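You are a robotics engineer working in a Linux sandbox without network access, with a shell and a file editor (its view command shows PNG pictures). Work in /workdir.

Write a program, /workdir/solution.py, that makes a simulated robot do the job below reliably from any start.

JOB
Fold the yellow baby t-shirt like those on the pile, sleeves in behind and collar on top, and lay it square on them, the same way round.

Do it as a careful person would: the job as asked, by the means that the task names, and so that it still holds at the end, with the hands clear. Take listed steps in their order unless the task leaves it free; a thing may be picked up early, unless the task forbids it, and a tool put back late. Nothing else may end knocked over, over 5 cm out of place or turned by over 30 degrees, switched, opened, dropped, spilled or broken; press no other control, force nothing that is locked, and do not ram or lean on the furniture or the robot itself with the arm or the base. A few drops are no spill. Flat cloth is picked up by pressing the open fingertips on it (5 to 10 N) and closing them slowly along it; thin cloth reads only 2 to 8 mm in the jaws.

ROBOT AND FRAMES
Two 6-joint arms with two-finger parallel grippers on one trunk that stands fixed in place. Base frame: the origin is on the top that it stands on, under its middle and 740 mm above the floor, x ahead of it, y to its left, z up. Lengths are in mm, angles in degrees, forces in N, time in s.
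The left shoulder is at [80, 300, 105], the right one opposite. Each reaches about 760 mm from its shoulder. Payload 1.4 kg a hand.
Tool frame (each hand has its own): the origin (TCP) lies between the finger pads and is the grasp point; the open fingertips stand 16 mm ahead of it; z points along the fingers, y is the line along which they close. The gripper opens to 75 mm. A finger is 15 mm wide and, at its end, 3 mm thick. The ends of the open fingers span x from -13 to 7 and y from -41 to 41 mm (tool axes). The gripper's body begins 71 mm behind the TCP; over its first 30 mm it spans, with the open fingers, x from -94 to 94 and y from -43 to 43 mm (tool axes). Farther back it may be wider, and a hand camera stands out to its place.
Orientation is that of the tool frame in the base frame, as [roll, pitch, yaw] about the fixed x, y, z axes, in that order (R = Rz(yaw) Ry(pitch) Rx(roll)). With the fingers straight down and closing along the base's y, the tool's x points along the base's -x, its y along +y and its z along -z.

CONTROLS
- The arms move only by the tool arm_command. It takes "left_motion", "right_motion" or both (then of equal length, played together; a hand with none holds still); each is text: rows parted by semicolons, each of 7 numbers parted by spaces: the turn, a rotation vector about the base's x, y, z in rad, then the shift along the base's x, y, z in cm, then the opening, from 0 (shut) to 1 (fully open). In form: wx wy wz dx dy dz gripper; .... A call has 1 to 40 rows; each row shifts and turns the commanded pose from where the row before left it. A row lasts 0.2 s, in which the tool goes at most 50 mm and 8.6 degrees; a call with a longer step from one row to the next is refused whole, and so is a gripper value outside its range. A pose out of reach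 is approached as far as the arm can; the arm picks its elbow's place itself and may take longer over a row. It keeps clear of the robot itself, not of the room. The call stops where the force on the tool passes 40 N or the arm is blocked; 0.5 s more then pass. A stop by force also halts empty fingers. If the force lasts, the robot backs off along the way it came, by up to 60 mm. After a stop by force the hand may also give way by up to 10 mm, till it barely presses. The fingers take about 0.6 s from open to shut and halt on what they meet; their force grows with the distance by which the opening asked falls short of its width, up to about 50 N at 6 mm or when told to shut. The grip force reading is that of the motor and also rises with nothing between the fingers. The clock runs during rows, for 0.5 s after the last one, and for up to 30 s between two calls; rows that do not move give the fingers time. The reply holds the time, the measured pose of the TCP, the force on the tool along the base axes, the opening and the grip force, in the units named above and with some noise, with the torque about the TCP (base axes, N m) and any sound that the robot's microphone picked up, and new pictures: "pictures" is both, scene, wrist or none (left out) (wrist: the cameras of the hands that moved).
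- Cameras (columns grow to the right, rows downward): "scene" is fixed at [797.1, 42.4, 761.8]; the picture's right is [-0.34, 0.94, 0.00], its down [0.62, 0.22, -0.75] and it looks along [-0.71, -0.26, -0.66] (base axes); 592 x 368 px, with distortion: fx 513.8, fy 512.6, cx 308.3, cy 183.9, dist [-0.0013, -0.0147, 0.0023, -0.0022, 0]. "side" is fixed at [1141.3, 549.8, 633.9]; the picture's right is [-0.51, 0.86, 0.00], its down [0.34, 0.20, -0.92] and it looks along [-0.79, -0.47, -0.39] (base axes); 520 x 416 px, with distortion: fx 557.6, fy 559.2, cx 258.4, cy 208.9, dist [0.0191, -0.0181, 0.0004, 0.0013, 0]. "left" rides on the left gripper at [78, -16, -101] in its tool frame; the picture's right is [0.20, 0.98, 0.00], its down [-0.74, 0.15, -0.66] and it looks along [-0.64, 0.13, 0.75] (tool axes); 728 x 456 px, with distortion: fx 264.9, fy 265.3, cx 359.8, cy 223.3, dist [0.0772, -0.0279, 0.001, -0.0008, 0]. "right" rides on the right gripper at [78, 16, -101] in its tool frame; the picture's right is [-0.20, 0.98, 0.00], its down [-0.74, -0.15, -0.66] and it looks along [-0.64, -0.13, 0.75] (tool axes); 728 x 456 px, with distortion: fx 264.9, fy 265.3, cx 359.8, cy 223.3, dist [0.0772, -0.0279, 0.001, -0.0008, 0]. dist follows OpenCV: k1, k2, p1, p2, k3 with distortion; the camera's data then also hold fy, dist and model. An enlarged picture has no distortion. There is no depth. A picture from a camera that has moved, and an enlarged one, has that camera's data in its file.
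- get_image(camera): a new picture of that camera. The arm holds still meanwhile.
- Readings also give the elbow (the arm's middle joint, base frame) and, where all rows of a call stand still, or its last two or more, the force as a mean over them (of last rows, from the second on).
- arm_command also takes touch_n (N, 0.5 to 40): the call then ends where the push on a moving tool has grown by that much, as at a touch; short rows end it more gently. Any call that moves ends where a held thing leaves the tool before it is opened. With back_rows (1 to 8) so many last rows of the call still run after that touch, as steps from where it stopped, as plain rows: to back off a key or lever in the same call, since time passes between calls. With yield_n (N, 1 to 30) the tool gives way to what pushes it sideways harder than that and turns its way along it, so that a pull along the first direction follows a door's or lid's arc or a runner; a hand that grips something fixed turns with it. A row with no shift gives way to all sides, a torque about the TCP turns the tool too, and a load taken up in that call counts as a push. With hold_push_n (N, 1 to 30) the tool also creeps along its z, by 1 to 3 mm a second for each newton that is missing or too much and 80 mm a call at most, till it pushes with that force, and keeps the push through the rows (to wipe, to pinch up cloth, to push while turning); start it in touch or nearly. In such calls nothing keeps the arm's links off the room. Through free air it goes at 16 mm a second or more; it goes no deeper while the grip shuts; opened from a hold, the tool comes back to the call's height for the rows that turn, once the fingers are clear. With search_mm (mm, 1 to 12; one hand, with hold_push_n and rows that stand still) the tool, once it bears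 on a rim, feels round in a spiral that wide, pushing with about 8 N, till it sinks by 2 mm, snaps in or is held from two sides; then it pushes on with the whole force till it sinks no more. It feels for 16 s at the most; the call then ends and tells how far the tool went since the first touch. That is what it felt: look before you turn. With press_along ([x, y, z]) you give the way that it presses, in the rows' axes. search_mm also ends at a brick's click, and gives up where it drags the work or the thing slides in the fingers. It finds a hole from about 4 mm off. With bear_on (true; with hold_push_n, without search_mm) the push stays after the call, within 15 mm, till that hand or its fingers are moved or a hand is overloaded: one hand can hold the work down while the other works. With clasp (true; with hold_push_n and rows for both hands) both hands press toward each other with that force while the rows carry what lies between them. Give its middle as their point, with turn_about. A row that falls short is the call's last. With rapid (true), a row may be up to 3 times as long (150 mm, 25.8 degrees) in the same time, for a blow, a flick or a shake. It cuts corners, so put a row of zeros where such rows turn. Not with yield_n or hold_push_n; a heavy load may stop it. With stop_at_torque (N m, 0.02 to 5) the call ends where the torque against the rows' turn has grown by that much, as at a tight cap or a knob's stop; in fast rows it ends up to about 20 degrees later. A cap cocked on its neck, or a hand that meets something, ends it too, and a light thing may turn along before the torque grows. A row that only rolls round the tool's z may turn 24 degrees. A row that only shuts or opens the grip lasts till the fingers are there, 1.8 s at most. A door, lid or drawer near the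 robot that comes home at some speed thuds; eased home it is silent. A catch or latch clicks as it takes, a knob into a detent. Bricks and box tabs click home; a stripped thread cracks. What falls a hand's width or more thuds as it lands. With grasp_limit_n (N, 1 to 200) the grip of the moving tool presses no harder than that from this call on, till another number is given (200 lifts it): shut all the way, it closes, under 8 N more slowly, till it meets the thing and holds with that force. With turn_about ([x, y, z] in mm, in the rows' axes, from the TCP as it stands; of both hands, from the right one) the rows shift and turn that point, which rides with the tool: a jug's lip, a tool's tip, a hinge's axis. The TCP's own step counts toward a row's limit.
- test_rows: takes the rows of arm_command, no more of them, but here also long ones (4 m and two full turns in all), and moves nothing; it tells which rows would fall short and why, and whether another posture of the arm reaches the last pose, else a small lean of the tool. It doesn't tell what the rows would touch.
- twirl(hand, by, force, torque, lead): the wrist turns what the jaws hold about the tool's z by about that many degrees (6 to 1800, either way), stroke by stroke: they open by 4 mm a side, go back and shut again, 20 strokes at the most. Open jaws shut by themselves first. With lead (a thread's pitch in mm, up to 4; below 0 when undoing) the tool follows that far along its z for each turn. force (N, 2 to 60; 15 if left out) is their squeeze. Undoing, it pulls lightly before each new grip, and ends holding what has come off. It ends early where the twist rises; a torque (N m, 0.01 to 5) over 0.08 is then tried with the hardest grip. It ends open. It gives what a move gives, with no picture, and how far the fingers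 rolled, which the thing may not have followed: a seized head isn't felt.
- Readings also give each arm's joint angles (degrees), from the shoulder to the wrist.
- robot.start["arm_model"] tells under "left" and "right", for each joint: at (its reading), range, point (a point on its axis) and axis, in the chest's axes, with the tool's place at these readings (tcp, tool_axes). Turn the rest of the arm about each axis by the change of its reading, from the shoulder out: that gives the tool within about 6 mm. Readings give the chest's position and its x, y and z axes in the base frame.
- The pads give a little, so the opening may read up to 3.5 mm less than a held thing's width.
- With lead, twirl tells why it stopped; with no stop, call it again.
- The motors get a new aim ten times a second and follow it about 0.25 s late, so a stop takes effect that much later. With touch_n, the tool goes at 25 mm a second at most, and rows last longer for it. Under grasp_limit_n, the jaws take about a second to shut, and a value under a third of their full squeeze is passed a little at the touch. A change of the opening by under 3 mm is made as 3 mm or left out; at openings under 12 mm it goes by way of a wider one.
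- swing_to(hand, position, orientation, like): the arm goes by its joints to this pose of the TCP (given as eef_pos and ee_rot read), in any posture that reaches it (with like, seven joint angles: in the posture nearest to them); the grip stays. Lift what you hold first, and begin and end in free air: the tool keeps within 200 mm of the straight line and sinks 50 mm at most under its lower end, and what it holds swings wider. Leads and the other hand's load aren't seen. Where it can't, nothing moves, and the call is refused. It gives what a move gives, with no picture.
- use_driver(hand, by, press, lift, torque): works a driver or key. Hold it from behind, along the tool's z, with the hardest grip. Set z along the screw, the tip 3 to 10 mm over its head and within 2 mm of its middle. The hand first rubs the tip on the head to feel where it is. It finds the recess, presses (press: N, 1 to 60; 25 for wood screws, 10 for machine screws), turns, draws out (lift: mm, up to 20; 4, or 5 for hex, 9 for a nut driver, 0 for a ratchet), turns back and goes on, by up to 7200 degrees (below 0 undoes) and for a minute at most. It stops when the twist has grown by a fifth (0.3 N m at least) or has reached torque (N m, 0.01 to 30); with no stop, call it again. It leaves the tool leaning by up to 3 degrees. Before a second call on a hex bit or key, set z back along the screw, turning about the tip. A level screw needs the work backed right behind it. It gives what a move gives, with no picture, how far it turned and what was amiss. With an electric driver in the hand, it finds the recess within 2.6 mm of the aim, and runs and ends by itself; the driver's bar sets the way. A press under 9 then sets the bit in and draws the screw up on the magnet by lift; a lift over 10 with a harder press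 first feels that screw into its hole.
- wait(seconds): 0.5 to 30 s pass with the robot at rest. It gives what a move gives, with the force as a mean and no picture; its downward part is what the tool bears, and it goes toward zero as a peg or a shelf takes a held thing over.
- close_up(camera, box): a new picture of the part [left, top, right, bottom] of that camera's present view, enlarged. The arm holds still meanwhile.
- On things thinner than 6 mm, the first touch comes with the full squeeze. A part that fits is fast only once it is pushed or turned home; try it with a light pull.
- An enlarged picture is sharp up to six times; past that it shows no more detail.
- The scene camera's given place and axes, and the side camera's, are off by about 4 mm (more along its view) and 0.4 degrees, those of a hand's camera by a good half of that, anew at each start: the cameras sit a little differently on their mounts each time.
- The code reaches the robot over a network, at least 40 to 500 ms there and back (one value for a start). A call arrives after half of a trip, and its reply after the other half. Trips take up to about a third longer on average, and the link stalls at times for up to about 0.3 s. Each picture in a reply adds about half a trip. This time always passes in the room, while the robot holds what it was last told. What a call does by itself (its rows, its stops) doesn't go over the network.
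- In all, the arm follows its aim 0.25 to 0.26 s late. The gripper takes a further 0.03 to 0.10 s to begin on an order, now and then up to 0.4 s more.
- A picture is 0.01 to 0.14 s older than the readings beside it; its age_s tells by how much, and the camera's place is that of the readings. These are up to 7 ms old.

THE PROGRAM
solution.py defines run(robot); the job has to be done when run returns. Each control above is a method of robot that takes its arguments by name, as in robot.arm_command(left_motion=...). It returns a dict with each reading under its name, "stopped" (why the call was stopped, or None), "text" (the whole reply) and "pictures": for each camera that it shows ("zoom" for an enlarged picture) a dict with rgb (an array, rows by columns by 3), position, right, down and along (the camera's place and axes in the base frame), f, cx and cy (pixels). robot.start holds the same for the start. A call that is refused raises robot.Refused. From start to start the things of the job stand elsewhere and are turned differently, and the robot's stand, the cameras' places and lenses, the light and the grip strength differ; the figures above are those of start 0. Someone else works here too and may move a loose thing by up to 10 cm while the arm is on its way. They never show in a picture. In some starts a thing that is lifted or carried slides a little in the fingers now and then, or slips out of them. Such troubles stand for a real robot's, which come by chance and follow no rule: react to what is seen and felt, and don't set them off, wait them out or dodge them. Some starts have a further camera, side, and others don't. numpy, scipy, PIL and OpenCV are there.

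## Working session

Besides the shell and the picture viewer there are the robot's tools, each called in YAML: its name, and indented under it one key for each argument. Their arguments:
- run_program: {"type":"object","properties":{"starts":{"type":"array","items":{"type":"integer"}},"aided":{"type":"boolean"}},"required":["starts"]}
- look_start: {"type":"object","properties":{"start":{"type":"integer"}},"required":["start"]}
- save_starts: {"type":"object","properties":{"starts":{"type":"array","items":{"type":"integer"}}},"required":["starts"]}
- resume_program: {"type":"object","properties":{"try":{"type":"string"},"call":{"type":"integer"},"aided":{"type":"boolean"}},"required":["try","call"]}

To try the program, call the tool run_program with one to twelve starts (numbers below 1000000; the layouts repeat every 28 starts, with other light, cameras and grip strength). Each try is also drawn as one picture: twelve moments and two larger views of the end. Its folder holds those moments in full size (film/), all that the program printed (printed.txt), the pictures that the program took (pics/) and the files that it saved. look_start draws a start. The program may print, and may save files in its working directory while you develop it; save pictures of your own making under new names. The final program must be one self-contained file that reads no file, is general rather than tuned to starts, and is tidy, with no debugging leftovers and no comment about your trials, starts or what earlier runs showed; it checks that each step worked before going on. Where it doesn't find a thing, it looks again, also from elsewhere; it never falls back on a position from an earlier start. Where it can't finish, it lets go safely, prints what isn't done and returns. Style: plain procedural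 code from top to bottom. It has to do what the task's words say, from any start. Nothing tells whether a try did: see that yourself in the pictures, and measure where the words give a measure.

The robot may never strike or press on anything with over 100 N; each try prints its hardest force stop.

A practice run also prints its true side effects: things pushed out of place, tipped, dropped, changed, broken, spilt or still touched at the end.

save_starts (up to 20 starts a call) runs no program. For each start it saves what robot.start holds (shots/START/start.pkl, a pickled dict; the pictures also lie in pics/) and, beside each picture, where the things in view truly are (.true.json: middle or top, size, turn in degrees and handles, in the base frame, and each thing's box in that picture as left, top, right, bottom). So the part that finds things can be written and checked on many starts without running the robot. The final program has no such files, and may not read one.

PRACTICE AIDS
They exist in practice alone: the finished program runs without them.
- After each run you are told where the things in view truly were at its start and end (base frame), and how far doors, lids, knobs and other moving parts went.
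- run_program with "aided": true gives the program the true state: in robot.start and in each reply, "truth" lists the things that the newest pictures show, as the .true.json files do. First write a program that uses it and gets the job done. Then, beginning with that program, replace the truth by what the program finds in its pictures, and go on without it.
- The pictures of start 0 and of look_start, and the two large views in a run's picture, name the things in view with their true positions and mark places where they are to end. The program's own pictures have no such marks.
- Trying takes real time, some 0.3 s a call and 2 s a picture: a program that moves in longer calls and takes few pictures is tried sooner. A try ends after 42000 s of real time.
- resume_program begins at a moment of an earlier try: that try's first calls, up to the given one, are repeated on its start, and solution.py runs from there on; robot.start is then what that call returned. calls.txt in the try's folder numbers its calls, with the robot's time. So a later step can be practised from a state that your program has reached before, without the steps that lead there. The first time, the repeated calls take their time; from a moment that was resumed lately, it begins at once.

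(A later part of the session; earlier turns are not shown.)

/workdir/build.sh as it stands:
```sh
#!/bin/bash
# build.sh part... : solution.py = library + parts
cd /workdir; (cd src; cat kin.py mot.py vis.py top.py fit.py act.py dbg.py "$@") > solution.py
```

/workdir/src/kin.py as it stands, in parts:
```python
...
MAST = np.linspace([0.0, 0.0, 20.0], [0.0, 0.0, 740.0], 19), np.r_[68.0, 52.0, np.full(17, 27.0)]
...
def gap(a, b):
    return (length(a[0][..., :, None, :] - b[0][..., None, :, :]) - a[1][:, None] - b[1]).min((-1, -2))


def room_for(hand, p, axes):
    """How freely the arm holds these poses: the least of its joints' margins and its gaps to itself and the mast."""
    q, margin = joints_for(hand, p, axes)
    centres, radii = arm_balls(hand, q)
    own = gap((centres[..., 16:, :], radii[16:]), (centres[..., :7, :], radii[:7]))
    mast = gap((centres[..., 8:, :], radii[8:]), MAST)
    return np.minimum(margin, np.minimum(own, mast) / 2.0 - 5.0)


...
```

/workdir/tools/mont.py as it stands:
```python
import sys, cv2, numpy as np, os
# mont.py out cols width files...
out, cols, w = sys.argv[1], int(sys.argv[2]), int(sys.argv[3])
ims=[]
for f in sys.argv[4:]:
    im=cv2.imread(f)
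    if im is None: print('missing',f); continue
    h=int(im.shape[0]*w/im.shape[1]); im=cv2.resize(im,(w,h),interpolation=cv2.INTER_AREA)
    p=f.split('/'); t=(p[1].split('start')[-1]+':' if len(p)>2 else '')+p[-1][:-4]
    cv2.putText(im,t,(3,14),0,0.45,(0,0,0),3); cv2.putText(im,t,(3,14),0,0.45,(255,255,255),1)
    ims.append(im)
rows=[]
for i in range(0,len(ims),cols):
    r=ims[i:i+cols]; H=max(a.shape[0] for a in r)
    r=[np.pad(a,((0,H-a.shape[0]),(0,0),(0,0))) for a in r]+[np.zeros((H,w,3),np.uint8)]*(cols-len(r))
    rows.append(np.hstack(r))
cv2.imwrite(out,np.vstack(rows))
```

```bash
cd /workdir; cat src/act.py src/dbg.py src/e10.py src/off6.py; cat tools/mock.py; cat tools/lg.sh; ls runs | tail -30; nproc; free -g
```

```text
# ---------------------------------------------------------------- pinching and carrying

HOVER = 55.0  # the fingertips wait this high over a spot
SCOOP = 3.0  # this tilt sets the outer finger on the table while the inner one is on the cloth


def task(spot, inward, way, opening=44.0, slack=30.0, floor=0.0, thick=10.0, brush=0.0):
    """One hand's part in an action: pinch with the inner finger on spot, closing along inward, and carry along way.

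    The stops of way are (x, y, z) of the fingertips, the hand's turn since the pinch and its wished tilt (x, y).
    The opened fingers leave along their length, after brushing over the cloth by brush.
    """
    away = np.array([way[-1], way[-1]], float)
    away[:, :3] += np.c_[-brush * unit(away[:, 4:]) - [[0.2], [1.0]] * away[:, 4:], [10.0, 55.0]]
    return dict(spot=np.asarray(spot, float), inward=unit(inward), way=np.array([*way, *away]), opening=opening,
                slack=slack, floor=floor, thick=thick)


def stop(xy, z, turn=0.0, tilt=(0.0, 0.0)):
    return [xy[0], xy[1], z, turn, *tilt]


def options(hand, costs, places, axes):
    """Alternatives for a stretch of an arm's route, with the balls that cover the arm along each."""
    return dict(costs=costs, places=places, axes=axes, balls=arm_balls(hand, joints_for(hand, places, axes)[0]))


def routes_for(hand, job):
    """For each turn of the hand with which this arm can do its part: its options for the pinch and for the carry."""
    closing, way = heading(job["inward"]), job["way"]
    leans, liked = np.arange(-21.0, 43.0, 7.0), np.arange(0.0, 46.0, 15.0)
    extras, shares = np.array(list(itertools.product(np.arange(-45.0, 91.0, 7.5), (1.0, 0.5, 0.0)))).T
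    ways = bearing(hand, way)
    routes = []
    for yaw in closing + np.arange(-180.0, 180.0, 15.0):
        off = abs(wrap(2 * (yaw + 90.0 - closing)) / 2)
        if off > job["slack"] + 1.0 or abs(wrap(yaw - bearing(hand, job["spot"]))) > 135.0:
            continue
        inward = toward(yaw + 90.0) * np.sign(toward(yaw + 90.0) @ job["inward"])
        down = np.repeat(tool_axes(yaw, leans[:, None] * toward(yaw) + SCOOP * inward)[:, None], 2, 1)
        starts = tcp_for(at(job["spot"] - inward * job["opening"] / 2, job["floor"]) + np.outer([HOVER, 0.0], UP), down)
        room = room_for(hand, starts, down).min(1)
        if room.max() < 1.5:
            continue
        wished = wrap(yaw - bearing(hand, job["spot"])) + bearing(hand, job["spot"]) + way[:, 3] - ways
        roll = np.clip(wished, -102.0, 102.0)
        axes = tool_axes((ways + roll)[:, None], shares[:, None] * way[:, None, 4:] + extras[:, None] * toward(ways)[:, None])
        places = tcp_for(way[:, None, :3], axes)
        free = room_for(hand, places, axes)
        if free.max(1).min() < 2.0:
            continue
        cramped = np.abs(extras - liked[:, None, None]) + 6.0 * np.maximum(0.0, 7.0 - free) + 1e3 * (free < 2.0)
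        cramped += 2.0 * np.outer(length(way[:, 4:]), 1.0 - shares)
        chosen = np.arange(len(way)), cramped.argmin(2)
        pinching = 0.5 * off + 0.3 * np.abs(leans) + 2.0 * np.maximum(0.0, 7.0 - room)
        carrying = 0.2 * liked + 0.1 * cramped.min(2).mean(1) + 0.3 * np.abs(wished - roll).max()
        fit = room >= 1.5
        routes.append((options(hand, pinching[fit], starts[fit], down[fit]), options(hand, carrying, places[chosen], axes[chosen])))
    return sorted(routes, key=least_cost)


def least_cost(route):
    return sum(stretch["costs"].min() for stretch in route)


def parked_route(hand):
    points, axes = arm_points(hand, PARKED[hand][None, None])
    return [(options(hand, np.zeros(1), points[..., -1, :], axes),) * 2]


def cheapest(left, right):
    """The least cost of one option for each arm that keep the arms apart, and these options' numbers."""
    apart = gap((left["balls"][0][:, None], left["balls"][1]), right["balls"]).min(-1)
    costs = np.add.outer(left["costs"], right["costs"]) + np.where(apart > APART, np.maximum(0.0, APART + 8.0 - apart), np.inf)
    return costs.min(), np.unravel_index(costs.argmin(), costs.shape)


def plan(jobs, limit=np.inf):
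    """(cost, jobs, each hand's positions and axes) of the cheapest way to do these jobs together, or None."""
    best = None
    for routes in itertools.product(*(routes_for(hand, jobs[hand]) if hand in jobs else parked_route(hand) for hand in HANDS)):
        if sum(map(least_cost, routes)) >= limit:
            continue
        (pinching, first), (carrying, second) = (cheapest(*stretches) for stretches in zip(*routes))
        if pinching + carrying >= limit:
            continue
        chosen = {hand: tuple(np.concatenate([route[0][key][i], route[1][key][j]]) for key in ("places", "axes"))
                  for hand, route, i, j in zip(HANDS, routes, first, second)}
        between = [np.linspace(*joints_for(hand, *chosen[hand])[0][1:3], 5) if hand in jobs else PARKED[hand] for hand in HANDS]
        if gap(*map(arm_balls, HANDS, between)).min() > APART - 3.0:
            limit = pinching + carrying
            best = limit, jobs, {hand: chosen[hand] for hand in jobs}
    return best


def best_plan(choices):
    plans = [found for found in map(plan, choices) if found]
    return min(plans, key=lambda found: found[0]) if plans else None


def near(spot, radius):
    mask = np.zeros(CELLS, np.uint8)
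    return cv2.circle(mask, [int(i) for i in cell(spot)[::-1]], radius, 1, -1) > 0


def local_shift(camera, mask, spot, height):
    """How far from its place in mask this camera sees the shirt's outline near spot, and the share that still differs."""
    cloth, seen = cloth_in(camera, height)
    window = seen & near(spot, 55)
    return best_shift(mask, cloth, window, 12.0) if window.any() else (np.zeros(2), 1.0)


def approach(jobs, routes):
    """Brings the open fingers over their spots; the other arm waits aside."""
    lifts = np.outer(np.arange(0.0, 61.0, 10.0), UP)
    above = {hand: joints_for(hand, places[0] + lifts, axes[0]) for hand, (places, axes) in routes.items()}
    fit = np.all([margin > 1.5 for _, margin in above.values()], 0)
    if len(above) == 2:
        fit &= gap(*(arm_balls(hand, q) for hand, (q, _) in above.items())) > APART
    goals = {**PARKED, **{hand: q[max(0, np.cumprod(fit).sum() - 1)] for hand, (q, _) in above.items()}}
    swing(goals, max(job["opening"] for job in jobs.values()), rest=2, pictures="wrist")
    return {camera["hand"]: camera for camera in cameras_in(state["last"])}


def pinch(jobs, routes):
    """Presses the open fingertips on the cloth and closes them along it; tells whether each hand has got some."""
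    move({hand: [(places[1] + height * UP, axes[1], jobs[hand]["opening"]) for height in (HOVER, 14.0 + jobs[hand]["thick"])]
          for hand, (places, axes) in routes.items()})
    move({hand: [(places[1] + at(0.8 * lag(hand), height), axes[1], jobs[hand]["opening"]) for height in (16.0, 4.0)]
          for hand, (places, axes) in routes.items()})
    rows = {}
    for hand, job in jobs.items():
        along = at(routes[hand][1][1, :, 1], 0.0)
        along *= np.sign(along[:2] @ job["inward"])
        say("  inner finger off", hand, (pose(hand)[0] + pose(hand)[1] @ FINGERTIPS + along * job["opening"] / 2)[:2] - job["spot"], "along", along)
        rows[hand] = [(np.zeros(3), 0.5 * along * side, job["opening"]) for side in (-1, 1, -1)]
        rows[hand] += [(np.zeros(3), 0.08 * job["opening"] * along, share * job["opening"]) for share in (0.75, 0.5, 0.25, 0.0, 0.0)]
    if not send(rows, hold_push_n=state.get("push", 7.0), pictures='wrist'):
        move({hand: [(pose(hand)[0] + dz * UP, pose(hand)[1], 0.0) for dz in (0.5, 1.0, 1.5)] for hand in jobs})
    return all(width(hand) > 1.0 for hand in jobs)


def opening_steps(p, axes, opening=24.0):
    """Opens the fingers in place, without pressing the lower one down."""
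    return [(p + (rise + opening / 2.0 * abs(axes[2, 1])) * UP, axes, opening) for rise in (0.0, 2.0)]


def let_go(hands):
    paths = {}
    for hand in hands:
        p, axes = pose(hand)
        paths[hand] = opening_steps(p, axes, 40.0) + [(p + 45.0 * UP, axes, 40.0)]
    move(paths)


def act(planned, mask=None):
    """Does a planned action: looks closely, pinches, carries and lets go. Tells whether all of it went through."""
    _, jobs, routes = planned
    cameras = approach(jobs, routes)
    for hand, job in jobs.items():
        if mask is not None:
            shift, misfit = local_shift(cameras[hand], mask, job["spot"], job["floor"] + 0.6 * job["thick"])
            say("close look", hand, job["spot"], shift, round(float(misfit), 2))
    if not pinch(jobs, routes):
        let_go(jobs)
        return False
    paths = {}
    for hand, (places, axes) in routes.items():
        paths[hand] = [(p, a, 0.0) for p, a in zip(places[2:-2], axes[2:-2])]
        paths[hand] += opening_steps(*paths[hand][-1][:2]) + [(p, a, 24.0) for p, a in zip(places[-2:], axes[-2:])]
    if state.get("peek"):
        n = len(places) - 4
        for part in (slice(0, (n + 1) // 2), slice((n + 1) // 2, n)):
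            move({hand: path[part] for hand, path in paths.items()}, pictures='wrist')
            truth("side", "peek")
        paths = {hand: path[n:] for hand, path in paths.items()}
    if move(paths, pictures='wrist'):
        return True
    let_go(jobs)
    return False

import time, pickle, json
np.set_printoptions(precision=1, suppress=True, linewidth=200)
T0 = time.time()
def say(*a):
    with open('log.txt', 'a') as f: print(*a, file=f)
def log(rows, options, r):
    s = ' | '.join('%s %s lag%s F%s w%.1f' % (h[0], np.round(pose(h)[0] + pose(h)[1] @ FINGERTIPS).astype(int), np.round(lag(h)).astype(int), np.round(r[h + '_wrist_force']).astype(int), width(h)) for h in rows)
    keys = tuple(k + ':' for k in r if 'reach' not in k and 'sound' not in k) + ('left joints allow', 'right joints allow')
    extra = [l for l in r['text'].split('\n') if not l.startswith(keys)]
    say('  t%.1f real%.0f n%d %s %s %s %s' % (r['time_s'], time.time() - T0, len(next(iter(rows.values()))), s, {k: v for k, v in options.items() if k != 'pictures'} or '', r['stopped'] or '', ' '.join(extra)[:300]))
    with open('replies.txt', 'a') as f: print(r['text'], '\n', file=f)
    note(r)
def note(r):
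    for t in r.get('truth', []) or []:
        if t['name'] == 'baby t-shirt': state['truth'] = t
        if t['name'].startswith('folded') and t['centre'][2] > 20: state['true pile'] = t
def truth(cam='scene', tag=''):
    for c in (cam, 'side', 'scene'):
        r = state['robot'].get_image(camera=c)
        state['truth'] = None; note(r)
        if state['truth']: break
    t = state['truth']
    say('TRUTH', tag, {k: (np.round(v).astype(int).tolist() if isinstance(v, list) else v) for k, v in t.items() if k in ('own_corners', 'neck', 'lies_open', 'top_z', 'centre')})
    return t
def shown(rgb, mask=None, marks=()):
    im = np.clip(rgb * 125, 0, 255).astype(np.uint8).copy()
    if mask is not None: im[mask & ~grown(mask, -1)] = (255, 0, 255)
    for k, m in enumerate(marks):
        c = cell(m); cv2.circle(im, (int(c[1]), int(c[0])), 4, [(255, 0, 0), (0, 0, 255), (0, 255, 0), (0, 255, 255), (255, 255, 255), (0, 0, 0)][k % 6], -1)
    (x0, y0), (x1, y1) = cell([50, -420]), cell([570, 340])
    return im[x0:x1, y0:y1][::-1, ::-1]
def keep(tag, cameras, mask=None, marks=()):
    n = state['kept'] = state.get('kept', 0) + 1
    views = [top_view(c) for c in cameras]
    rgb = views[0][0].copy()
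    for v, s in views[1:]: rgb[~views[0][1] & s] = v[~views[0][1] & s]
    cv2.imwrite('top%02d_%s.png' % (n, tag), shown(rgb, mask, marks)[:, :, ::-1])
    pickle.dump(dict(cameras=cameras, truth=state.get('truth'), marks=marks), open('top%02d_%s.pkl' % (n, tag), 'wb'))
    t = state.get('truth')
    say('KEPT', n, tag, 'area', None if mask is None else int(mask.sum()), t and {k: (np.round(v).astype(int).tolist() if isinstance(v, list) else v) for k, v in t.items() if k in ('own_corners', 'neck', 'lies_open', 'top_z')})
def why(choices):
    for jobs in choices:
        R = {h: routes_for(h, jobs[h]) for h in jobs}
        for h in R:
            say('WHY', h, jobs[h]['spot'], jobs[h]['inward'], [(round(least_cost(r)), round(heading(-r[0]['axes'][0, 0, :, 0]))) for r in R[h]])
            if not R[h]: say('   stops ok', [len(routes_for(h, dict(jobs[h], way=jobs[h]['way'][:k + 1]))) for k in range(len(jobs[h]['way']))])
        if len(R) == 2 and all(R.values()):
            g = [[gap((l["balls"][0][:, None], l["balls"][1]), r["balls"]) for l, r in zip(*routes)] for routes in itertools.product(*R.values())]
            b = max(g, key=lambda x: min(y.min(-1).max() for y in x)); say('   gaps', b[0].max((0, 1)).round(), b[1].max((0, 1)).round())

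def edge(mask, frame, u, side):
    q = into(frame, points_of(mask)); return side * (side * q[np.abs(q[:, 0] - u) < 5, 1]).max()
def ends(mask, frame, v):
    q = into(frame, points_of(mask)); u = q[np.abs(q[:, 1] - v) < 5, 0]; return u.min(), u.max()
def do(tag, choices, cams, mask):
    p = best_plan(choices)
    keep(tag, cams, mask, [j['spot'] for j in (p[1] if p else choices[0]).values()] + [j['way'][-3, :2] for j in (p[1] if p else choices[0]).values()])
    if p is None: why(choices); raise Failed('no plan ' + tag)
    state['did'] = p[1]; say(tag, 'cost', p[0]); ok = act(p, mask); say(tag, 'ok', ok)
    return ok
def hem_spots(mask):
    c = np.array(state['truth']['own_corners'])[:2, :2]; a = heading(c[1] - c[0]) + 90
    f = frame_at(c.mean(0), a if toward(a) @ (points_of(mask).mean(0) - c.mean(0)) > 0 else a + 180); spots = []
    for side in (1, -1):
        v = edge(mask, f, 22, side) - 22 * side; spots.append(out_of(f, (ends(mask, f, v)[0] + 22, v)))
    return spots, f[1][0]
def turn_hem():
    cams = survey(); mask = shirt_mask(cams); cs, w = hem_spots(mask); cs.sort(key=lambda c: -c[1]); jobs = {}
    mid = (cs[0] + cs[1]) / 2; a0 = heading(cs[0] - cs[1]); a1 = 180.0
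    for h, p in zip(HANDS, cs):
        S = lambda c, t, z, tilt=(0, 0): stop(np.array(c) + SIDE[h] * 100 * toward(a0 + (a1 - a0) * t), z, (a1 - a0) * t, tilt)
        way = [S(mid, 0, 80), S((mid + (290, -130)) / 2, 0.1, 200), S((290, -130), 0.35, 320), S((290, -130), 0.7, 335), S((290, -150), 1, 335), S((290, -150), 1, 290), S((290, -130), 1, 180), S((290, -80), 1, 80, (0, -10)), S((290, -30), 1, 25, (0, -20)), S((290, 10), 1, 8, (0, -30))]
        jobs[h] = task(p, w + unit(mid - p), way, slack=50.0, brush=10.0)
    return do('turn', [jobs], cams, mask)
def hem_spread(x0, yc):
    cams = survey(); mask = shirt_mask(cams); cs, w = hem_spots(mask); cs.sort(key=lambda c: c[0]); jobs = {}
    mid = (cs[0] + cs[1]) / 2; a0 = heading(cs[0] - cs[1]); a1 = 90.0
    for h, p in zip(HANDS, cs):
        S = lambda c, t, z, tilt=0: stop(np.array(c) + SIDE[h] * 100 * toward(a0 + (a1 - a0) * t), z, (a1 - a0) * t, (tilt, 0))
        way = [S(mid, 0, 80), S((mid + (290, yc)) / 2, 0.05, 200), S((300, yc), 0.3, 320), S((330, yc), 0.7, 340), S((x0 + 250, yc), 1, 345), S((x0 + 330, yc), 1, 340), S((x0 + 330, yc), 1, 345), S((x0 + 310, yc), 1, 290),
               S((x0 + 250, yc), 1, 220), S((x0 + 180, yc), 1, 150), S((x0 + 110, yc), 1, 80, 10), S((x0 + 60, yc), 1, 30, 20), S((x0 + 22, yc), 1, 8, 30)]
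        jobs[h] = task(p, w + unit(mid - p), way, slack=50.0, brush=10.0)
    return do('hem', [jobs], cams, mask)
def side_fold(side, pull):
    cams = survey(); mask = shirt_mask(cams); U, V = OUTLINE.T; firm = (U > 30) & (np.abs(V) < 125)
    if side > 0:
        lie = fitted_lies(mask)[0][1]; state['f'] = frame_at(out_of(frame_at(lie[:2], lie[2]), -MIDDLE), lie[2])
    else: firm &= V < 45
    f, miss = refitted(state['f'], mask, OUTLINE[firm]); w = side * f[1][1]; q = into(f, points_of(mask))
    say('frame', f[0], heading(f[1][0]), 'miss', np.percentile(miss, [10, 50, 90]), 'edges', [[int(edge(mask, f, u, s)) for u in (25, 100, 170, 240, 290)] for s in (1, -1)], 'hem', [int(ends(mask, f, v)[0]) for v in (-90, -40, 20)])
    up = q[q[:, 0] > 170]; tip = up[up[:, 1] * side > (up[:, 1] * side).max() - 30].mean(0); u0 = ends(mask, f, side * 95)[0] + 26
    S = lambda u, a, z, t=0: stop(out_of(f, (u, side * (a + pull))), z, 0, w * t); e = side * edge(mask, f, tip[0], side) - 22; b = 2 * 80 + 8 - e
    hem = [S(u0, 98 - pull / 2, 40 + pull / 4), S(u0, 88, 45 + pull / 4), S(u0, 70, 56), S(u0, 48, 52, 10), S(u0, 32, 38, 25), S(u0, 38, 14, 35)]
    cuff = [S(tip[0], e - 8 - pull / 2, 45 + pull / 3), S(tip[0], e - 18, 55 + pull / 4), S(tip[0], 115, 80), S(tip[0] + 4, 70, 82, 10), S(tip[0] + 6, b + 20, 55, 25), S(tip[0] + 8, b, 20, 35)]
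    parts = [task(out_of(f, (u, edge(mask, f, u, side) - side * 22)), -w, way) for u, way in ((u0, hem), (tip[0], cuff))]
    ok = do('side', [dict(zip(HANDS, parts)), dict(zip(HANDS, parts[::-1]))], cams, mask)
    state['f'] = (f[0] + w * pull * ok, f[1]); return ok
def half_fold(slide):
    cams = survey(); mask = shirt_mask(cams); f = state['f']; jobs = {}; q = into(f, points_of(mask)); top = q[:, 0].max()
    say('top', top, 'edges', [[int(edge(mask, f, u, s)) for u in (25, 100, 170, 240, 290)] for s in (1, -1)])
    mids = [(edge(mask, f, u, 1) + edge(mask, f, u, -1)) / 2 for u in (q[:, 0].min() + 25, top - 60)]
    for h in HANDS:
        v = mids[0] + SIDE[h] * 52; u = ends(mask, f, v)[0]; a = u + 24; b = top - slide - 46; r = (top - 46 - a) / 2; c = b - r
        S = lambda x, z, t, tilt: stop(out_of(f, (x, v + (mids[1] - mids[0]) * t)), z, 0, -f[1][0] * tilt)
        way = [S(a + 5, 60, 0, 0), S(a + 0.25 * (c - a), 0.85 * r, 0.3, 0), S(c, 0.92 * r, 0.6, 5), S(c + 0.55 * r, 0.72 * r, 0.9, 15), S(c + 0.88 * r, 0.42 * r, 1, 25), S(b, 24, 1, 35)]
        jobs[h] = task(out_of(f, (a, v)), f[1][0], way, 48.0, thick=18.0)
    return do('half', [jobs], cams, mask)
def transfer():
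    cams = survey(); mask = shirt_mask(cams, 18.0); f = state['f']; q = into(f, points_of(mask)); top = q[:, 0].max(); mid = (edge(mask, f, top - 55, 1) + edge(mask, f, top - 55, -1)) / 2
    t = state['true pile']; P = frame_at(t['centre'][:2], t['yaw'] - 90); T = wrap(t['yaw'] - 90 - heading(f[1][0])); jobs = {}
    for h in HANDS:
        v = SIDE[h] * 53; u = ends(mask, f, mid + v)[1]
        A = lambda a, z: stop(out_of(f, (u - a, mid + v)), z); B = lambda a, z, t=0: stop(out_of(P, (a, v)), z, T, P[1][0] * t)
        way = [A(44, 60), A(80, 140), A(130, 215), B(100, 215), B(100, 190), B(45, 140), B(-10, 95, 15), B(-50, 58, 30)]
        jobs[h] = task(out_of(f, (u - 40, mid + v)), -f[1][0], way, 62.0, thick=25.0)
    return do('transfer', [jobs], cams, mask)
def run(robot):
    begin(robot); note(robot.start); state['push'] = 9.0
    state['errors'] = {h: np.array(OFF[h]) for h in HANDS}
    try:
        for step, *args in [(turn_hem,), (hem_spread, 150.0, -105.0), (side_fold, 1, 80.0), (side_fold, -1, 0.0), (half_fold, 40.0), (transfer,)]:
            state['peek'] = step is transfer
            if not (step(*args) or step(*args) or step(*args)): raise Failed('slip')
    except Failed as e: print(e)
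    cams = survey(); keep('end', cams, shirt_mask(cams)); truth('side'); truth('scene')
    print('real', int(time.time() - T0))
OFF = {'left': [-0.48, 0.24, 0.257, -1.419, 1.833, 0.025, -4.678, -0.839, -2.316, -0.113, 0.053, -0.014, 3.401, 0.304, -8.829], 'right': [0.028, 0.496, 0.796, -2.559, -1.072, -4.962, -6.283, 5.429, -0.855, 0.189, 0.443, -0.045, 2.637, 1.472, -8.225]}
"""Kinematic stand-in for the robot, to catch code errors and bad poses."""
import sys, pickle, os, runpy, numpy as np, cv2
sys.path.insert(0,'/workdir/tools'); sys.path.insert(0,'/workdir/src')
import kin, cam as C
from scipy.spatial.transform import Rotation as Rot
R=[(0,122),(195,122),(195,162),(250,190),(295,103),(325,43),(315,0)]
SHIRT=np.array(R+[(u,-v) for u,v in R[::-1]],float)
def clipv(P,lo,hi): return np.c_[P[:,0],np.clip(P[:,1],lo,hi)]
X0,YC=[float(v) for v in os.environ.get('PLACE','150,-100').split(',')]
F=np.array([X0,YC]); D=np.array([0,80])
SCENES=[np.c_[390-np.minimum(SHIRT[:,0],230),SHIRT[:,1]-130],np.c_[290+SHIRT[:,1],15-np.minimum(SHIRT[:,0],200)],SHIRT+F,clipv(SHIRT,-200,75)+F+D,clipv(SHIRT,-73,73)+F+D,np.c_[np.maximum(SHIRT[:,0],155)-60,clipv(SHIRT,-77,77)[:,1]]+F+D]
class Mock:
    class Refused(Exception): pass
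    def __init__(s,n,poly=None):
        s.start=pickle.load(open(f'/workdir/shots/{n}/start.pkl','rb')); s.t=0; s.held=0; s.rng=np.random.default_rng(n)
        s.p={h:np.array(s.start[h+'_eef_pos']) for h in kin.HANDS}; s.R={h:Rot.from_euler('xyz',s.start[h+'_ee_rot'],degrees=True).as_matrix() for h in kin.HANDS}
        s.p0=dict(s.p); s.R0=dict(s.R); s.w={h:75. for h in kin.HANDS}; s.place(); s.calls=0; s.scene=0; s.holding=False
        import json,glob
        s.pile=[t for f in glob.glob(f'/workdir/shots/{n}/pics/*.true.json') for t in json.load(open(f))['things'] if t['name'].startswith('folded') and t['centre'][2]>20]
    def place(s):
        a=s.rng.normal(0,12); s.M=kin.rot('z',a)[:2,:2]; s.o=np.array([150,-130])+s.rng.normal(0,10,2)
    def truth(s):
        w=lambda p:(list(s.M@np.array(p,float)+s.o)+[2.])
        return [dict(name='baby t-shirt',own_corners=[[*SCENES[min(s.scene,len(SCENES)-1)][i],2.] for i in (0,-1,3,-4)],neck=w((320,0)),centre=w((160,0)),lies_open=0.7,top_z=10)]+s.pile[:1]
    def pic(s,name):
        c=dict(s.start['pictures'][name])
        if name in s.p:
            T=s.R[name]@s.R0[name].T; c['position']=s.p[name]+T@(c['position']-s.p0[name])
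            for k in('right','down','along'): c[k]=T@c[k]
        H,W=c['rgb'].shape[:2]; im=np.full((H,W,3),(130,126,118),np.uint8)
        def fill(P,z,col):
            P=np.concatenate([np.linspace(a,b,12) for a,b in zip(P,np.roll(P,-1,0))]); uv=C.project(c,np.c_[P,np.full(len(P),z)]); uv=uv[uv[:,0]>-5e3]
            if len(uv)>2: cv2.fillPoly(im,[uv.astype(np.int32)],col)
        for t in s.pile[:1]: fill(np.array([(-81,-89),(81,-89),(81,89),(-81,89)])@kin.rot('z',t['yaw'])[:2,:2].T+t['centre'][:2],40,(145,158,128))
        fill(SCENES[min(s.scene,len(SCENES)-1)],5,(190,150,70)); c['rgb']=im; return c
    def reply(s,pics=()):
        r=dict(stopped=None,text='',time_s=s.t,pictures={n:s.pic(n) for n in pics},truth=s.truth())
        for h in s.p: r.update({h+'_eef_pos':list(s.p[h]),h+'_ee_rot':list(Rot.from_matrix(s.R[h]).as_euler('xyz',degrees=True)),h+'_width':s.w[h],h+'_wrist_force':[0,0,0],h+'_grip_force':0})
        return r
    def arm_command(s,left_motion=None,right_motion=None,pictures='none',rapid=False,**kw):
        M={h:np.array([[float(v) for v in r.split()] for r in m.split(';')]) for h,m in(('left',left_motion),('right',right_motion)) if m}
        n={len(m) for m in M.values()}; assert len(n)==1 and max(n)<=40; n=max(n); k=3 if rapid else 1; s.calls+=1; st=None; warn={}
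        for i in range(n):
            for h,m in M.items():
                r=m[i]; assert np.linalg.norm(r[3:6])<=5*k+1e-3 and np.linalg.norm(r[:3])<=0.1501*k and 0<=r[6]<=1,(h,r)
                s.p[h]=s.p[h]+r[3:6]*10; s.R[h]=Rot.from_rotvec(r[:3]).as_matrix()@s.R[h]; s.w[h]=r[6]*75
                q,mg=G['joints_for'](h,*G['offset'](h,s.p[h],s.R[h],1))
                if mg<-1.5: warn[h,'joint']=(i,q.round(),round(mg),s.p[h].round())
                rm=G['room_for'](h,*G['offset'](h,s.p[h],s.R[h],1))
                if rm<min(mg,0)-1: warn[h,'self']=(i,round(rm*2+10),s.p[h].round())
                b=G['arm_balls'](h,q)
                if (b[0][17:,2]-b[1][17:]).min()<0: warn[h,'table']=(i,s.p[h].round())
            g=G['gap'](*[G['arm_balls'](h,G['joints_for'](h,s.p[h],s.R[h])[0]) for h in s.p])
            if g<5: warn['arms']=(i,round(g),s.p['left'].round(),s.p['right'].round())
        if 'hold_push_n' in kw:
            s.scene+=1; s.holding=True
            for h in M: s.w[h]=4.0
        if s.holding: s.held+=n*0.2+0.7
        if min(s.w[h] for h in M)>10: s.holding=False
        for k,v in warn.items(): print('WARN call',s.calls,k,v)
        s.t+=n*0.2+0.7
        r=s.reply({'none':[],'wrist':list(M),'scene':['scene'],'both':['scene']+list(M)}[pictures]); r['stopped']=st; return r
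    def get_image(s,camera): return dict(pictures={camera:s.pic(camera)},text='',stopped=None,truth=s.truth())
    def close_up(s,camera,box):
        c=s.pic(camera); l,t,r,b=box; k=c['rgb'].shape[1]/(r-l); c['rgb']=cv2.resize(c['rgb'][int(t):int(b),int(l):int(r)],None,fx=k,fy=k)
        c['f']*=k; c['cx']=(c['cx']-l)*k; c['cy']=(c['cy']-t)*k; c.pop('fy'); c.pop('dist'); return dict(pictures={'zoom':c},text='',stopped=None)
    def wait(s,seconds): s.t+=seconds; return s.reply()
if __name__=='__main__':
    os.makedirs('/tmp/mock',exist_ok=True); os.chdir('/tmp/mock'); os.system('rm -f /tmp/mock/*')
    G={}; exec(open('/workdir/solution.py').read(),G); G['OFF']={h:np.zeros(15) for h in kin.HANDS}; G['calibrate']=lambda:True
    for n in sys.argv[1:]:
        m=Mock(int(n)); G['run'](m); print('mock',n,'t',round(m.t),'held',round(m.held),'calls',m.calls)
#!/bin/bash
sed -e 's/real[0-9]* //' -e "s/{'rapid': True}//" -e "s/{'hold_push_n': [0-9.]*}/PUSH/" -e "s/'own_corners': //" -e 's/  */ /g' -e 's/\[ /[/g' /workdir/runs/$1/log.txt | cut -c1-${2:-190}
008_start14
008_start2
008_start3
008_start4
008_start5
008_start6
008_start7
008_start8
008_start9
009_start0
009_start1
010_start0
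010_start1
010_start3
010_start9
011_start6
012_start6
013_start6
014_start6
015_start0
015_start11
015_start14
015_start2
015_start5
015_start6
015_start7
015_start9
016_start6
017_start6
018_start6
2
               total        used        free      shared  buff/cache   available
Mem:               3           0           3           0           0           3
Swap:              0           0           0
```

```bash
cd /workdir; python3 - <<'E'
s=open('src/kin.py').read()
s=s.replace('''    mast = gap((centres[..., 8:, :], radii[8:]), MAST)
    return np.minimum(margin, np.minimum(own, mast) / 2.0 - 5.0)''','''    mast = gap((centres[..., 8:, :], radii[8:]), MAST)
    table = (centres[..., 17:, 2] - radii[17:]).min(-1)
    return np.minimum(margin, np.min([own, mast, table], 0) / 2.0 - 5.0)''').replace("its gaps to itself and the mast.","its gaps to itself, mast and table.")
open('src/kin.py','w').write(s)
E
./build.sh off6.py e10.py; time python3 tools/mock.py 6; grep -E "cost|WHY|gaps" /tmp/mock/log.txt
```

```text
real 5
mock 6 t 119 held 52 calls 40
turn cost 47.22289637900781
hem cost 37.41441162480095
side cost 10.863041025928364
side cost 32.88530872620606
half cost 46.48056821581764
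transfer cost 48.681576073174284
real	0m5.974s
user	0m6.053s
sys	0m0.262s
```

resume_program:
  try: "008_start6"
  call: 37
  aided: true

```text
start 6: the program ran to its end; ended at 226 s after 49 calls; force stops 0; side effects: none; picture: runs/019_start6/film.png
truly, at the start (base frame, mm): baby t-shirt middle [324.0, -192.0, 28.0], its own corners (two of the hem, then the upper outer ends) [[347.0, -171.0, 1.0], [314.0, -150.0, 1.0], [268.0, -218.0, 1.0], [384.0, -113.0, 24.0]], the middle of its top edge [387.0, -243.0, 8.0], 25% lying open; folded baby t-shirt middle [275.0, 166.0, 30.0], turned 95.0 degrees; folded baby t-shirt middle [279.0, 164.0, 10.0], turned 92.0 degrees
truly, at the end (base frame, mm): baby t-shirt middle [278.0, -38.0, 12.0], its own corners (two of the hem, then the upper outer ends) [[164.0, -24.0, 14.0], [170.0, -11.0, 40.0], [371.0, -98.0, 14.0], [388.0, -20.0, 7.0]], the middle of its top edge [420.0, -69.0, 2.0], 46% lying open
slip
real 560
```

```bash
cd /workdir; tools/lg.sh 019_start6; python3 tools/mont.py view/a.png 3 640 runs/019_start6/top*.png
```

```text
 t84.9 n5 l [343 13 429] lag[2 -1 5] F[-1 0 2] w0.0 | r [343 -155 389] lag[3 0 1] F[1 0 2] w0.0 
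KEPT 1 turn area 59833 {'top_z': 32.0, [[384, -15, 10], [374, -267, 12], [208, -335, 15], [196, 47, 1]], 'lies_open': 0.65, 'neck': [252, -151, 6]}
turn cost 48.05874745128308
 t88.8 n12 l [375 -32 68] lag[1 4 -2] F[-2 2 0] w44.5 | r [372 -246 68] lag[3 -4 -3] F[-1 0 2] w44.2 
close look left [360.2 -42.9] [6. 1.] 0.01
close look right [353.9 -249.3] [0. 2.] 0.01
 t90.3 n2 l [368 -22 23] lag[8 -5 2] F[4 -4 0] w44.5 | r [368 -247 28] lag[7 -3 -4] F[0 0 1] w44.2 
 t91.4 n2 l [377 -30 8] lag[5 -2 -3] F[0 1 1] w44.5 | r [378 -250 7] lag[4 -2 -3] F[0 0 1] w44.2 
 inner finger off left [1.1 -2. ] along [-0.7 -0.7 -0. ]
 inner finger off right [1.8 0. ] along [-1. 0. -0.]
 t93.7 n8 l [371 -38 -3] lag[-1 -7 -2] F[5 0 14] w3.8 | r [369 -248 -7] lag[-5 -2 -3] F[3 -1 10] w1.9 PUSH 
 t102.2 n38 l [195 47 65] lag[-5 3 4] F[0 0 -2] w23.5 | r [391 58 71] lag[-1 -8 -2] F[-2 -3 -2] w24.0 
turn ok True
 t106.3 n16 l [343 12 429] lag[1 0 5] F[2 0 2] w0.0 | r [343 -155 388] lag[4 -1 2] F[1 -1 1] w0.0 
KEPT 2 hem area 50144 {'top_z': 45.0, [[181, 7, 8], [395, 8, 2], [401, -125, 1], [111, -108, 1]], 'lies_open': 0.54, 'neck': [267, -166, 2]}
hem cost 36.88134095397821
 t111.1 n17 l [164 8 62] lag[4 0 2] F[0 3 -1] w44.2 | r [391 -4 70] lag[4 -4 -2] F[-5 -3 -1] w44.2 
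close look left [183.9 -8. ] [3. 4.] 0.01
close look right [373. -14.] [4. -2.] 0.02
 t112.5 n2 l [163 12 23] lag[6 -4 1] F[0 0 1] w44.2 | r [385 -11 28] lag[9 2 -2] F[2 1 0] w44.2 
 t113.6 n2 l [168 6 4] lag[5 -1 0] F[-1 0 2] w44.2 | r [397 -6 11] lag[4 -1 -4] F[-1 1 0] w44.2 
 inner finger off left [-0.6 -1.7] along [0.7 -0.7 -0. ]
 inner finger off right [2.8 2.2] along [-1. -0.3 0. ]
 t115.9 n8 l [179 -10 -2] lag[5 2 -3] F[-2 4 12] w3.5 | r [387 -7 -5] lag[-4 -2 -3] F[3 1 9] w2.9 PUSH 
 t124.9 n40 l [173 -1 13] lag[-1 -4 2] F[1 0 1] w3.0 | r [166 -204 10] lag[5 -1 -1] F[0 1 1] w2.7 
 t126.7 n5 l [130 -11 71] lag[2 5 0] F[0 0 -3] w24.0 | r [129 -199 63] lag[3 -6 2] F[0 0 -1] w23.7 
hem ok True
 t130.8 n16 l [347 14 433] lag[-2 -2 2] F[1 0 3] w0.0 | r [343 -154 385] lag[3 -2 5] F[-2 0 -3] w0.0 
frame [128.7 -102. ] -2.5177460081505436 miss [-3.9 -0.5 3.5] edges [[-2, 120, 122, 148, 111], [-113, -118, -122, -176, -117]] hem [28, 28, 31]
KEPT 3 side area 72195 {'top_z': 40.0, [[186, 2, 27], [176, -202, 23], [387, -283, 11], [413, 3, 18]], 'lies_open': 0.77, 'neck': [454, -117, 2]}
side cost 9.468749999999993
 t137.6 n25 l [381 37 75] lag[-1 2 0] F[-5 2 -1] w44.2 | r [203 14 79] lag[0 -2 -4] F[0 0 0] w44.5 
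close look left [378.8 16.2] [7. 5.] 0.01
close look right [195.8 -8.8] [-2. 1.] 0.03
 t139.0 n2 l [374 42 26] lag[5 -3 -2] F[0 -1 1] w44.2 | r [200 8 30] lag[3 4 -6] F[0 1 2] w44.5 
 t140.1 n2 l [379 38 5] lag[4 -2 -1] F[-1 0 1] w44.2 | r [202 13 9] lag[2 2 -5] F[0 -1 1] w44.5 
 inner finger off left [-0.3 -0.5] along [-0. -1. -0.]
 inner finger off right [-0.1 1.1] along [-0.3 -1. 0. ]
 t142.4 n8 l [377 23 -3] lag[6 -5 -3] F[-2 6 11] w4.5 | r [201 3 -2] lag[-2 -4 -3] F[-2 3 9] w3.8 PUSH 
 t146.3 n15 l [382 -32 72] lag[2 3 8] F[2 0 -1] w24.2 | r [198 -21 72] lag[-2 -1 0] F[-1 0 -3] w23.7 
side ok True
 t153.1 n29 l [343 10 430] lag[1 1 5] F[2 -1 3] w0.0 | r [347 -158 386] lag[0 2 4] F[-2 1 -3] w0.0 
frame [122. -3.1] -12.218414881981568 miss [-3.7 0.3 4.6] edges [[41, 52, 63, 84, 93], [32, -119, -121, -158, -155]] hem [37, 33, 30]
KEPT 4 side area 55076 {'top_z': 45.0, [[183, -32, 21], [163, -116, 24], [364, -220, 15], [405, -14, 8]], 'lies_open': 0.61, 'neck': [442, -55, 2]}
side cost 22.7065598947056
 t158.1 n18 l [143 -132 97] lag[9 0 1] F[-1 6 -3] w44.2 | r [337 -220 100] lag[2 -3 -4] F[0 0 1] w44.2 
close look left [162.8 -112.4] [0. 0.] 0.03
close look right [343.6 -200.8] [1. -2.] 0.01
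 t159.5 n2 l [143 -123 24] lag[9 -8 2] F[1 -3 0] w44.2 | r [331 -222 30] lag[7 -1 -5] F[0 0 1] w44.2 
 t160.7 n2 l [154 -137 7] lag[6 -2 0] F[0 2 1] w44.2 | r [341 -223 9] lag[3 0 -4] F[0 0 2] w44.2 
 inner finger off left [1.4 -4.7] along [0.5 0.9 0. ]
 inner finger off right [1.9 -0.2] along [0.2 1. 0. ]
 t163.0 n8 l [163 -124 2] lag[6 1 -2] F[-1 -3 11] w4.3 | r [342 -212 -5] lag[7 7 -2] F[-3 -4 16] w3.8 PUSH 
 t167.1 n16 l [184 -23 75] lag[-1 4 1] F[-1 0 -2] w23.8 | r [382 -49 76] lag[3 2 3] F[2 3 2] w23.8 
side ok True
 t171.4 n16 l [336 13 429] lag[8 -2 6] F[-2 0 -4] w0.0 | r [345 -158 387] lag[2 2 3] F[1 1 1] w0.0 
top 319.81434096549174 edges [[48, 55, 64, 80, 89], [-39, -72, -77, -80, -83]]
KEPT 5 half area 40343 {'top_z': 41.0, [[179, -29, 12], [180, -40, 29], [392, -93, 15], [402, -17, 7]], 'lies_open': 0.46, 'neck': [437, -61, 2]}
half cost 42.62087216436872
 t176.9 n21 l [157 46 120] lag[0 -4 0] F[0 -1 0] w47.7 | r [146 -69 119] lag[2 1 -1] F[-1 0 2] w48.3 
close look left [178. 31.4] [3. 6.] 0.02
close look right [171.5 -73.6] [0. -3.] 0.01
 t178.5 n3 l [154 49 36] lag[3 -6 1] F[1 0 1] w47.7 | r [144 -74 35] lag[3 5 0] F[0 0 1] w48.3 
 t179.6 n2 l [158 42 10] lag[1 -5 0] F[0 0 2] w47.7 | r [149 -68 8] lag[2 3 0] F[-1 0 1] w48.3 
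 inner finger off left [1.5 0.2] along [0.9 -0.4 0. ]
 inner finger off right [0.8 -0.2] along [1. -0.2 -0. ]
 t182.1 n8 l [164 33 1] lag[9 -9 0] F[-2 14 14] w3.0 | r [162 -70 -2] lag[8 4 -1] F[-6 -8 16] w2.4 PUSH 
 t183.8 n21 l [175 29 49] lag[0 0 0] F[0 0 0] w1.8 | r [171 -72 41] lag[0 0 0] F[1 1 2] w2.4 right hand out of reach, approached as far as the arm can: row 4 (row 4: the arm would meet the r
 t185.2 n3 l [183 23 101] lag[-7 6 -6] F[0 -1 -1] w39.8 | r [176 -62 92] lag[-4 -9 -5] F[0 0 -2] w40.3 
half ok False
 t189.2 n16 l [352 12 439] lag[-7 0 -4] F[-3 0 -4] w0.0 | r [352 -156 391] lag[-5 0 -1] F[-2 1 -4] w0.0 
top 313.4224150161229 edges [[51, 60, 66, 84, 83], [-41, -72, -77, -91, -84]]
KEPT 6 half area 41158 {'top_z': 54.0, [[173, -27, 12], [185, -24, 31], [384, -96, 14], [397, -19, 7]], 'lies_open': 0.46, 'neck': [431, -65, 2]}
half cost 42.58125
 t194.8 n21 l [156 48 121] lag[-3 -2 0] F[0 0 1] w47.7 | r [143 -66 120] lag[2 1 -2] F[-1 -2 -1] w47.7 
close look left [173.4 35.1] [3. 6.] 0.02
close look right [168.6 -70.3] [0. -3.] 0.02
 t196.4 n3 l [151 53 37] lag[2 -6 1] F[0 0 1] w47.7 | r [144 -70 38] lag[2 4 -3] F[0 0 1] w47.7 
 t197.5 n2 l [155 45 10] lag[-1 -4 0] F[0 0 2] w47.7 | r [145 -65 10] lag[1 3 -2] F[0 2 1] w47.7 
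 inner finger off left [2.7 -1.1] along [0.9 -0.4 0. ]
 inner finger off right [0.2 0.3] along [1. -0.2 -0. ]
 t199.8 n8 l [159 36 1] lag[8 -9 0] F[-3 10 17] w1.9 | r [163 -66 -1] lag[3 3 -2] F[-3 -4 6] w3.5 PUSH 
 t201.5 n21 l [171 32 51] lag[0 0 0] F[2 -1 1] w1.8 | r [170 -69 43] lag[0 0 0] F[1 1 0] w3.4 right hand out of reach, approached as far as the arm can: row 4 (row 4: the arm would meet the 
 t203.1 n3 l [179 27 101] lag[-7 5 -5] F[0 -1 -2] w39.7 | r [175 -60 91] lag[-5 -8 -3] F[0 0 -2] w40.3 
half ok False
 t207.0 n16 l [353 12 434] lag[-9 0 0] F[3 -1 3] w0.0 | r [351 -155 391] lag[-4 -1 -1] F[-2 1 -3] w0.0 
top 308.53567539638783 edges [[51, 60, 65, 89, 77], [-52, -72, -77, -96, -77]]
KEPT 7 half area 41241 {'top_z': 53.0, [[166, -27, 14], [177, -15, 40], [378, -97, 14], [392, -19, 7]], 'lies_open': 0.46, 'neck': [426, -67, 2]}
half cost 42.69066753470926
 t212.6 n21 l [149 49 122] lag[-4 -1 -1] F[0 -1 2] w48.2 | r [136 -62 121] lag[2 -2 -3] F[0 1 1] w48.5 
close look left [166.1 36.9] [6. 5.] 0.03
close look right [161.5 -68.5] [1. -2.] 0.02
 t214.2 n3 l [147 53 39] lag[-1 -5 -2] F[-1 1 2] w48.2 | r [136 -68 37] lag[2 4 -2] F[0 0 1] w48.5 
 t215.3 n2 l [147 48 12] lag[-2 -4 -3] F[0 1 2] w48.2 | r [138 -62 9] lag[2 2 -2] F[-1 0 0] w48.5 
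 inner finger off left [1.9 0.1] along [0.9 -0.4 0. ]
 inner finger off right [-0.1 1.2] along [1. -0.2 -0. ]
 t217.7 n8 l [158 36 3] lag[1 -5 -1] F[-1 7 5] w1.4 | r [156 -64 -1] lag[3 2 -2] F[-4 -6 5] w2.2 PUSH 
 t219.4 n21 l [167 35 52] lag[0 0 0] F[1 -1 1] w0.0 | r [161 -65 38] lag[0 0 0] F[1 1 1] w2.2 right hand out of reach, approached as far as the arm can: row 4 (row 4: the arm would meet the 
 t220.9 n3 l [174 27 103] lag[-6 8 -5] F[1 1 -1] w40.0 | r [169 -55 89] lag[-8 -10 -5] F[0 0 -1] w40.3 
half ok False
 t224.8 n16 l [350 10 438] lag[-5 1 -3] F[-3 0 -3] w0.0 | r [354 -156 390] lag[-7 -1 0] F[-1 1 -2] w0.0 
KEPT 8 end area 40787 {'top_z': 52.0, [[164, -24, 14], [170, -11, 40], [371, -98, 14], [388, -20, 7]], 'lies_open': 0.46, 'neck': [420, -69, 2]}
TRUTH {'centre': [278, -38, 12], 'top_z': 52.0, [[164, -24, 14], [170, -11, 40], [371, -98, 14], [388, -20, 7]], 'lies_open': 0.46, 'neck': [420, -69, 2]}
TRUTH {'centre': [278, -38, 12], 'top_z': 52.0, [[164, -24, 14], [170, -11, 40], [371, -98, 14], [388, -20, 7]], 'lies_open': 0.46, 'neck': [420, -69, 2]}
```

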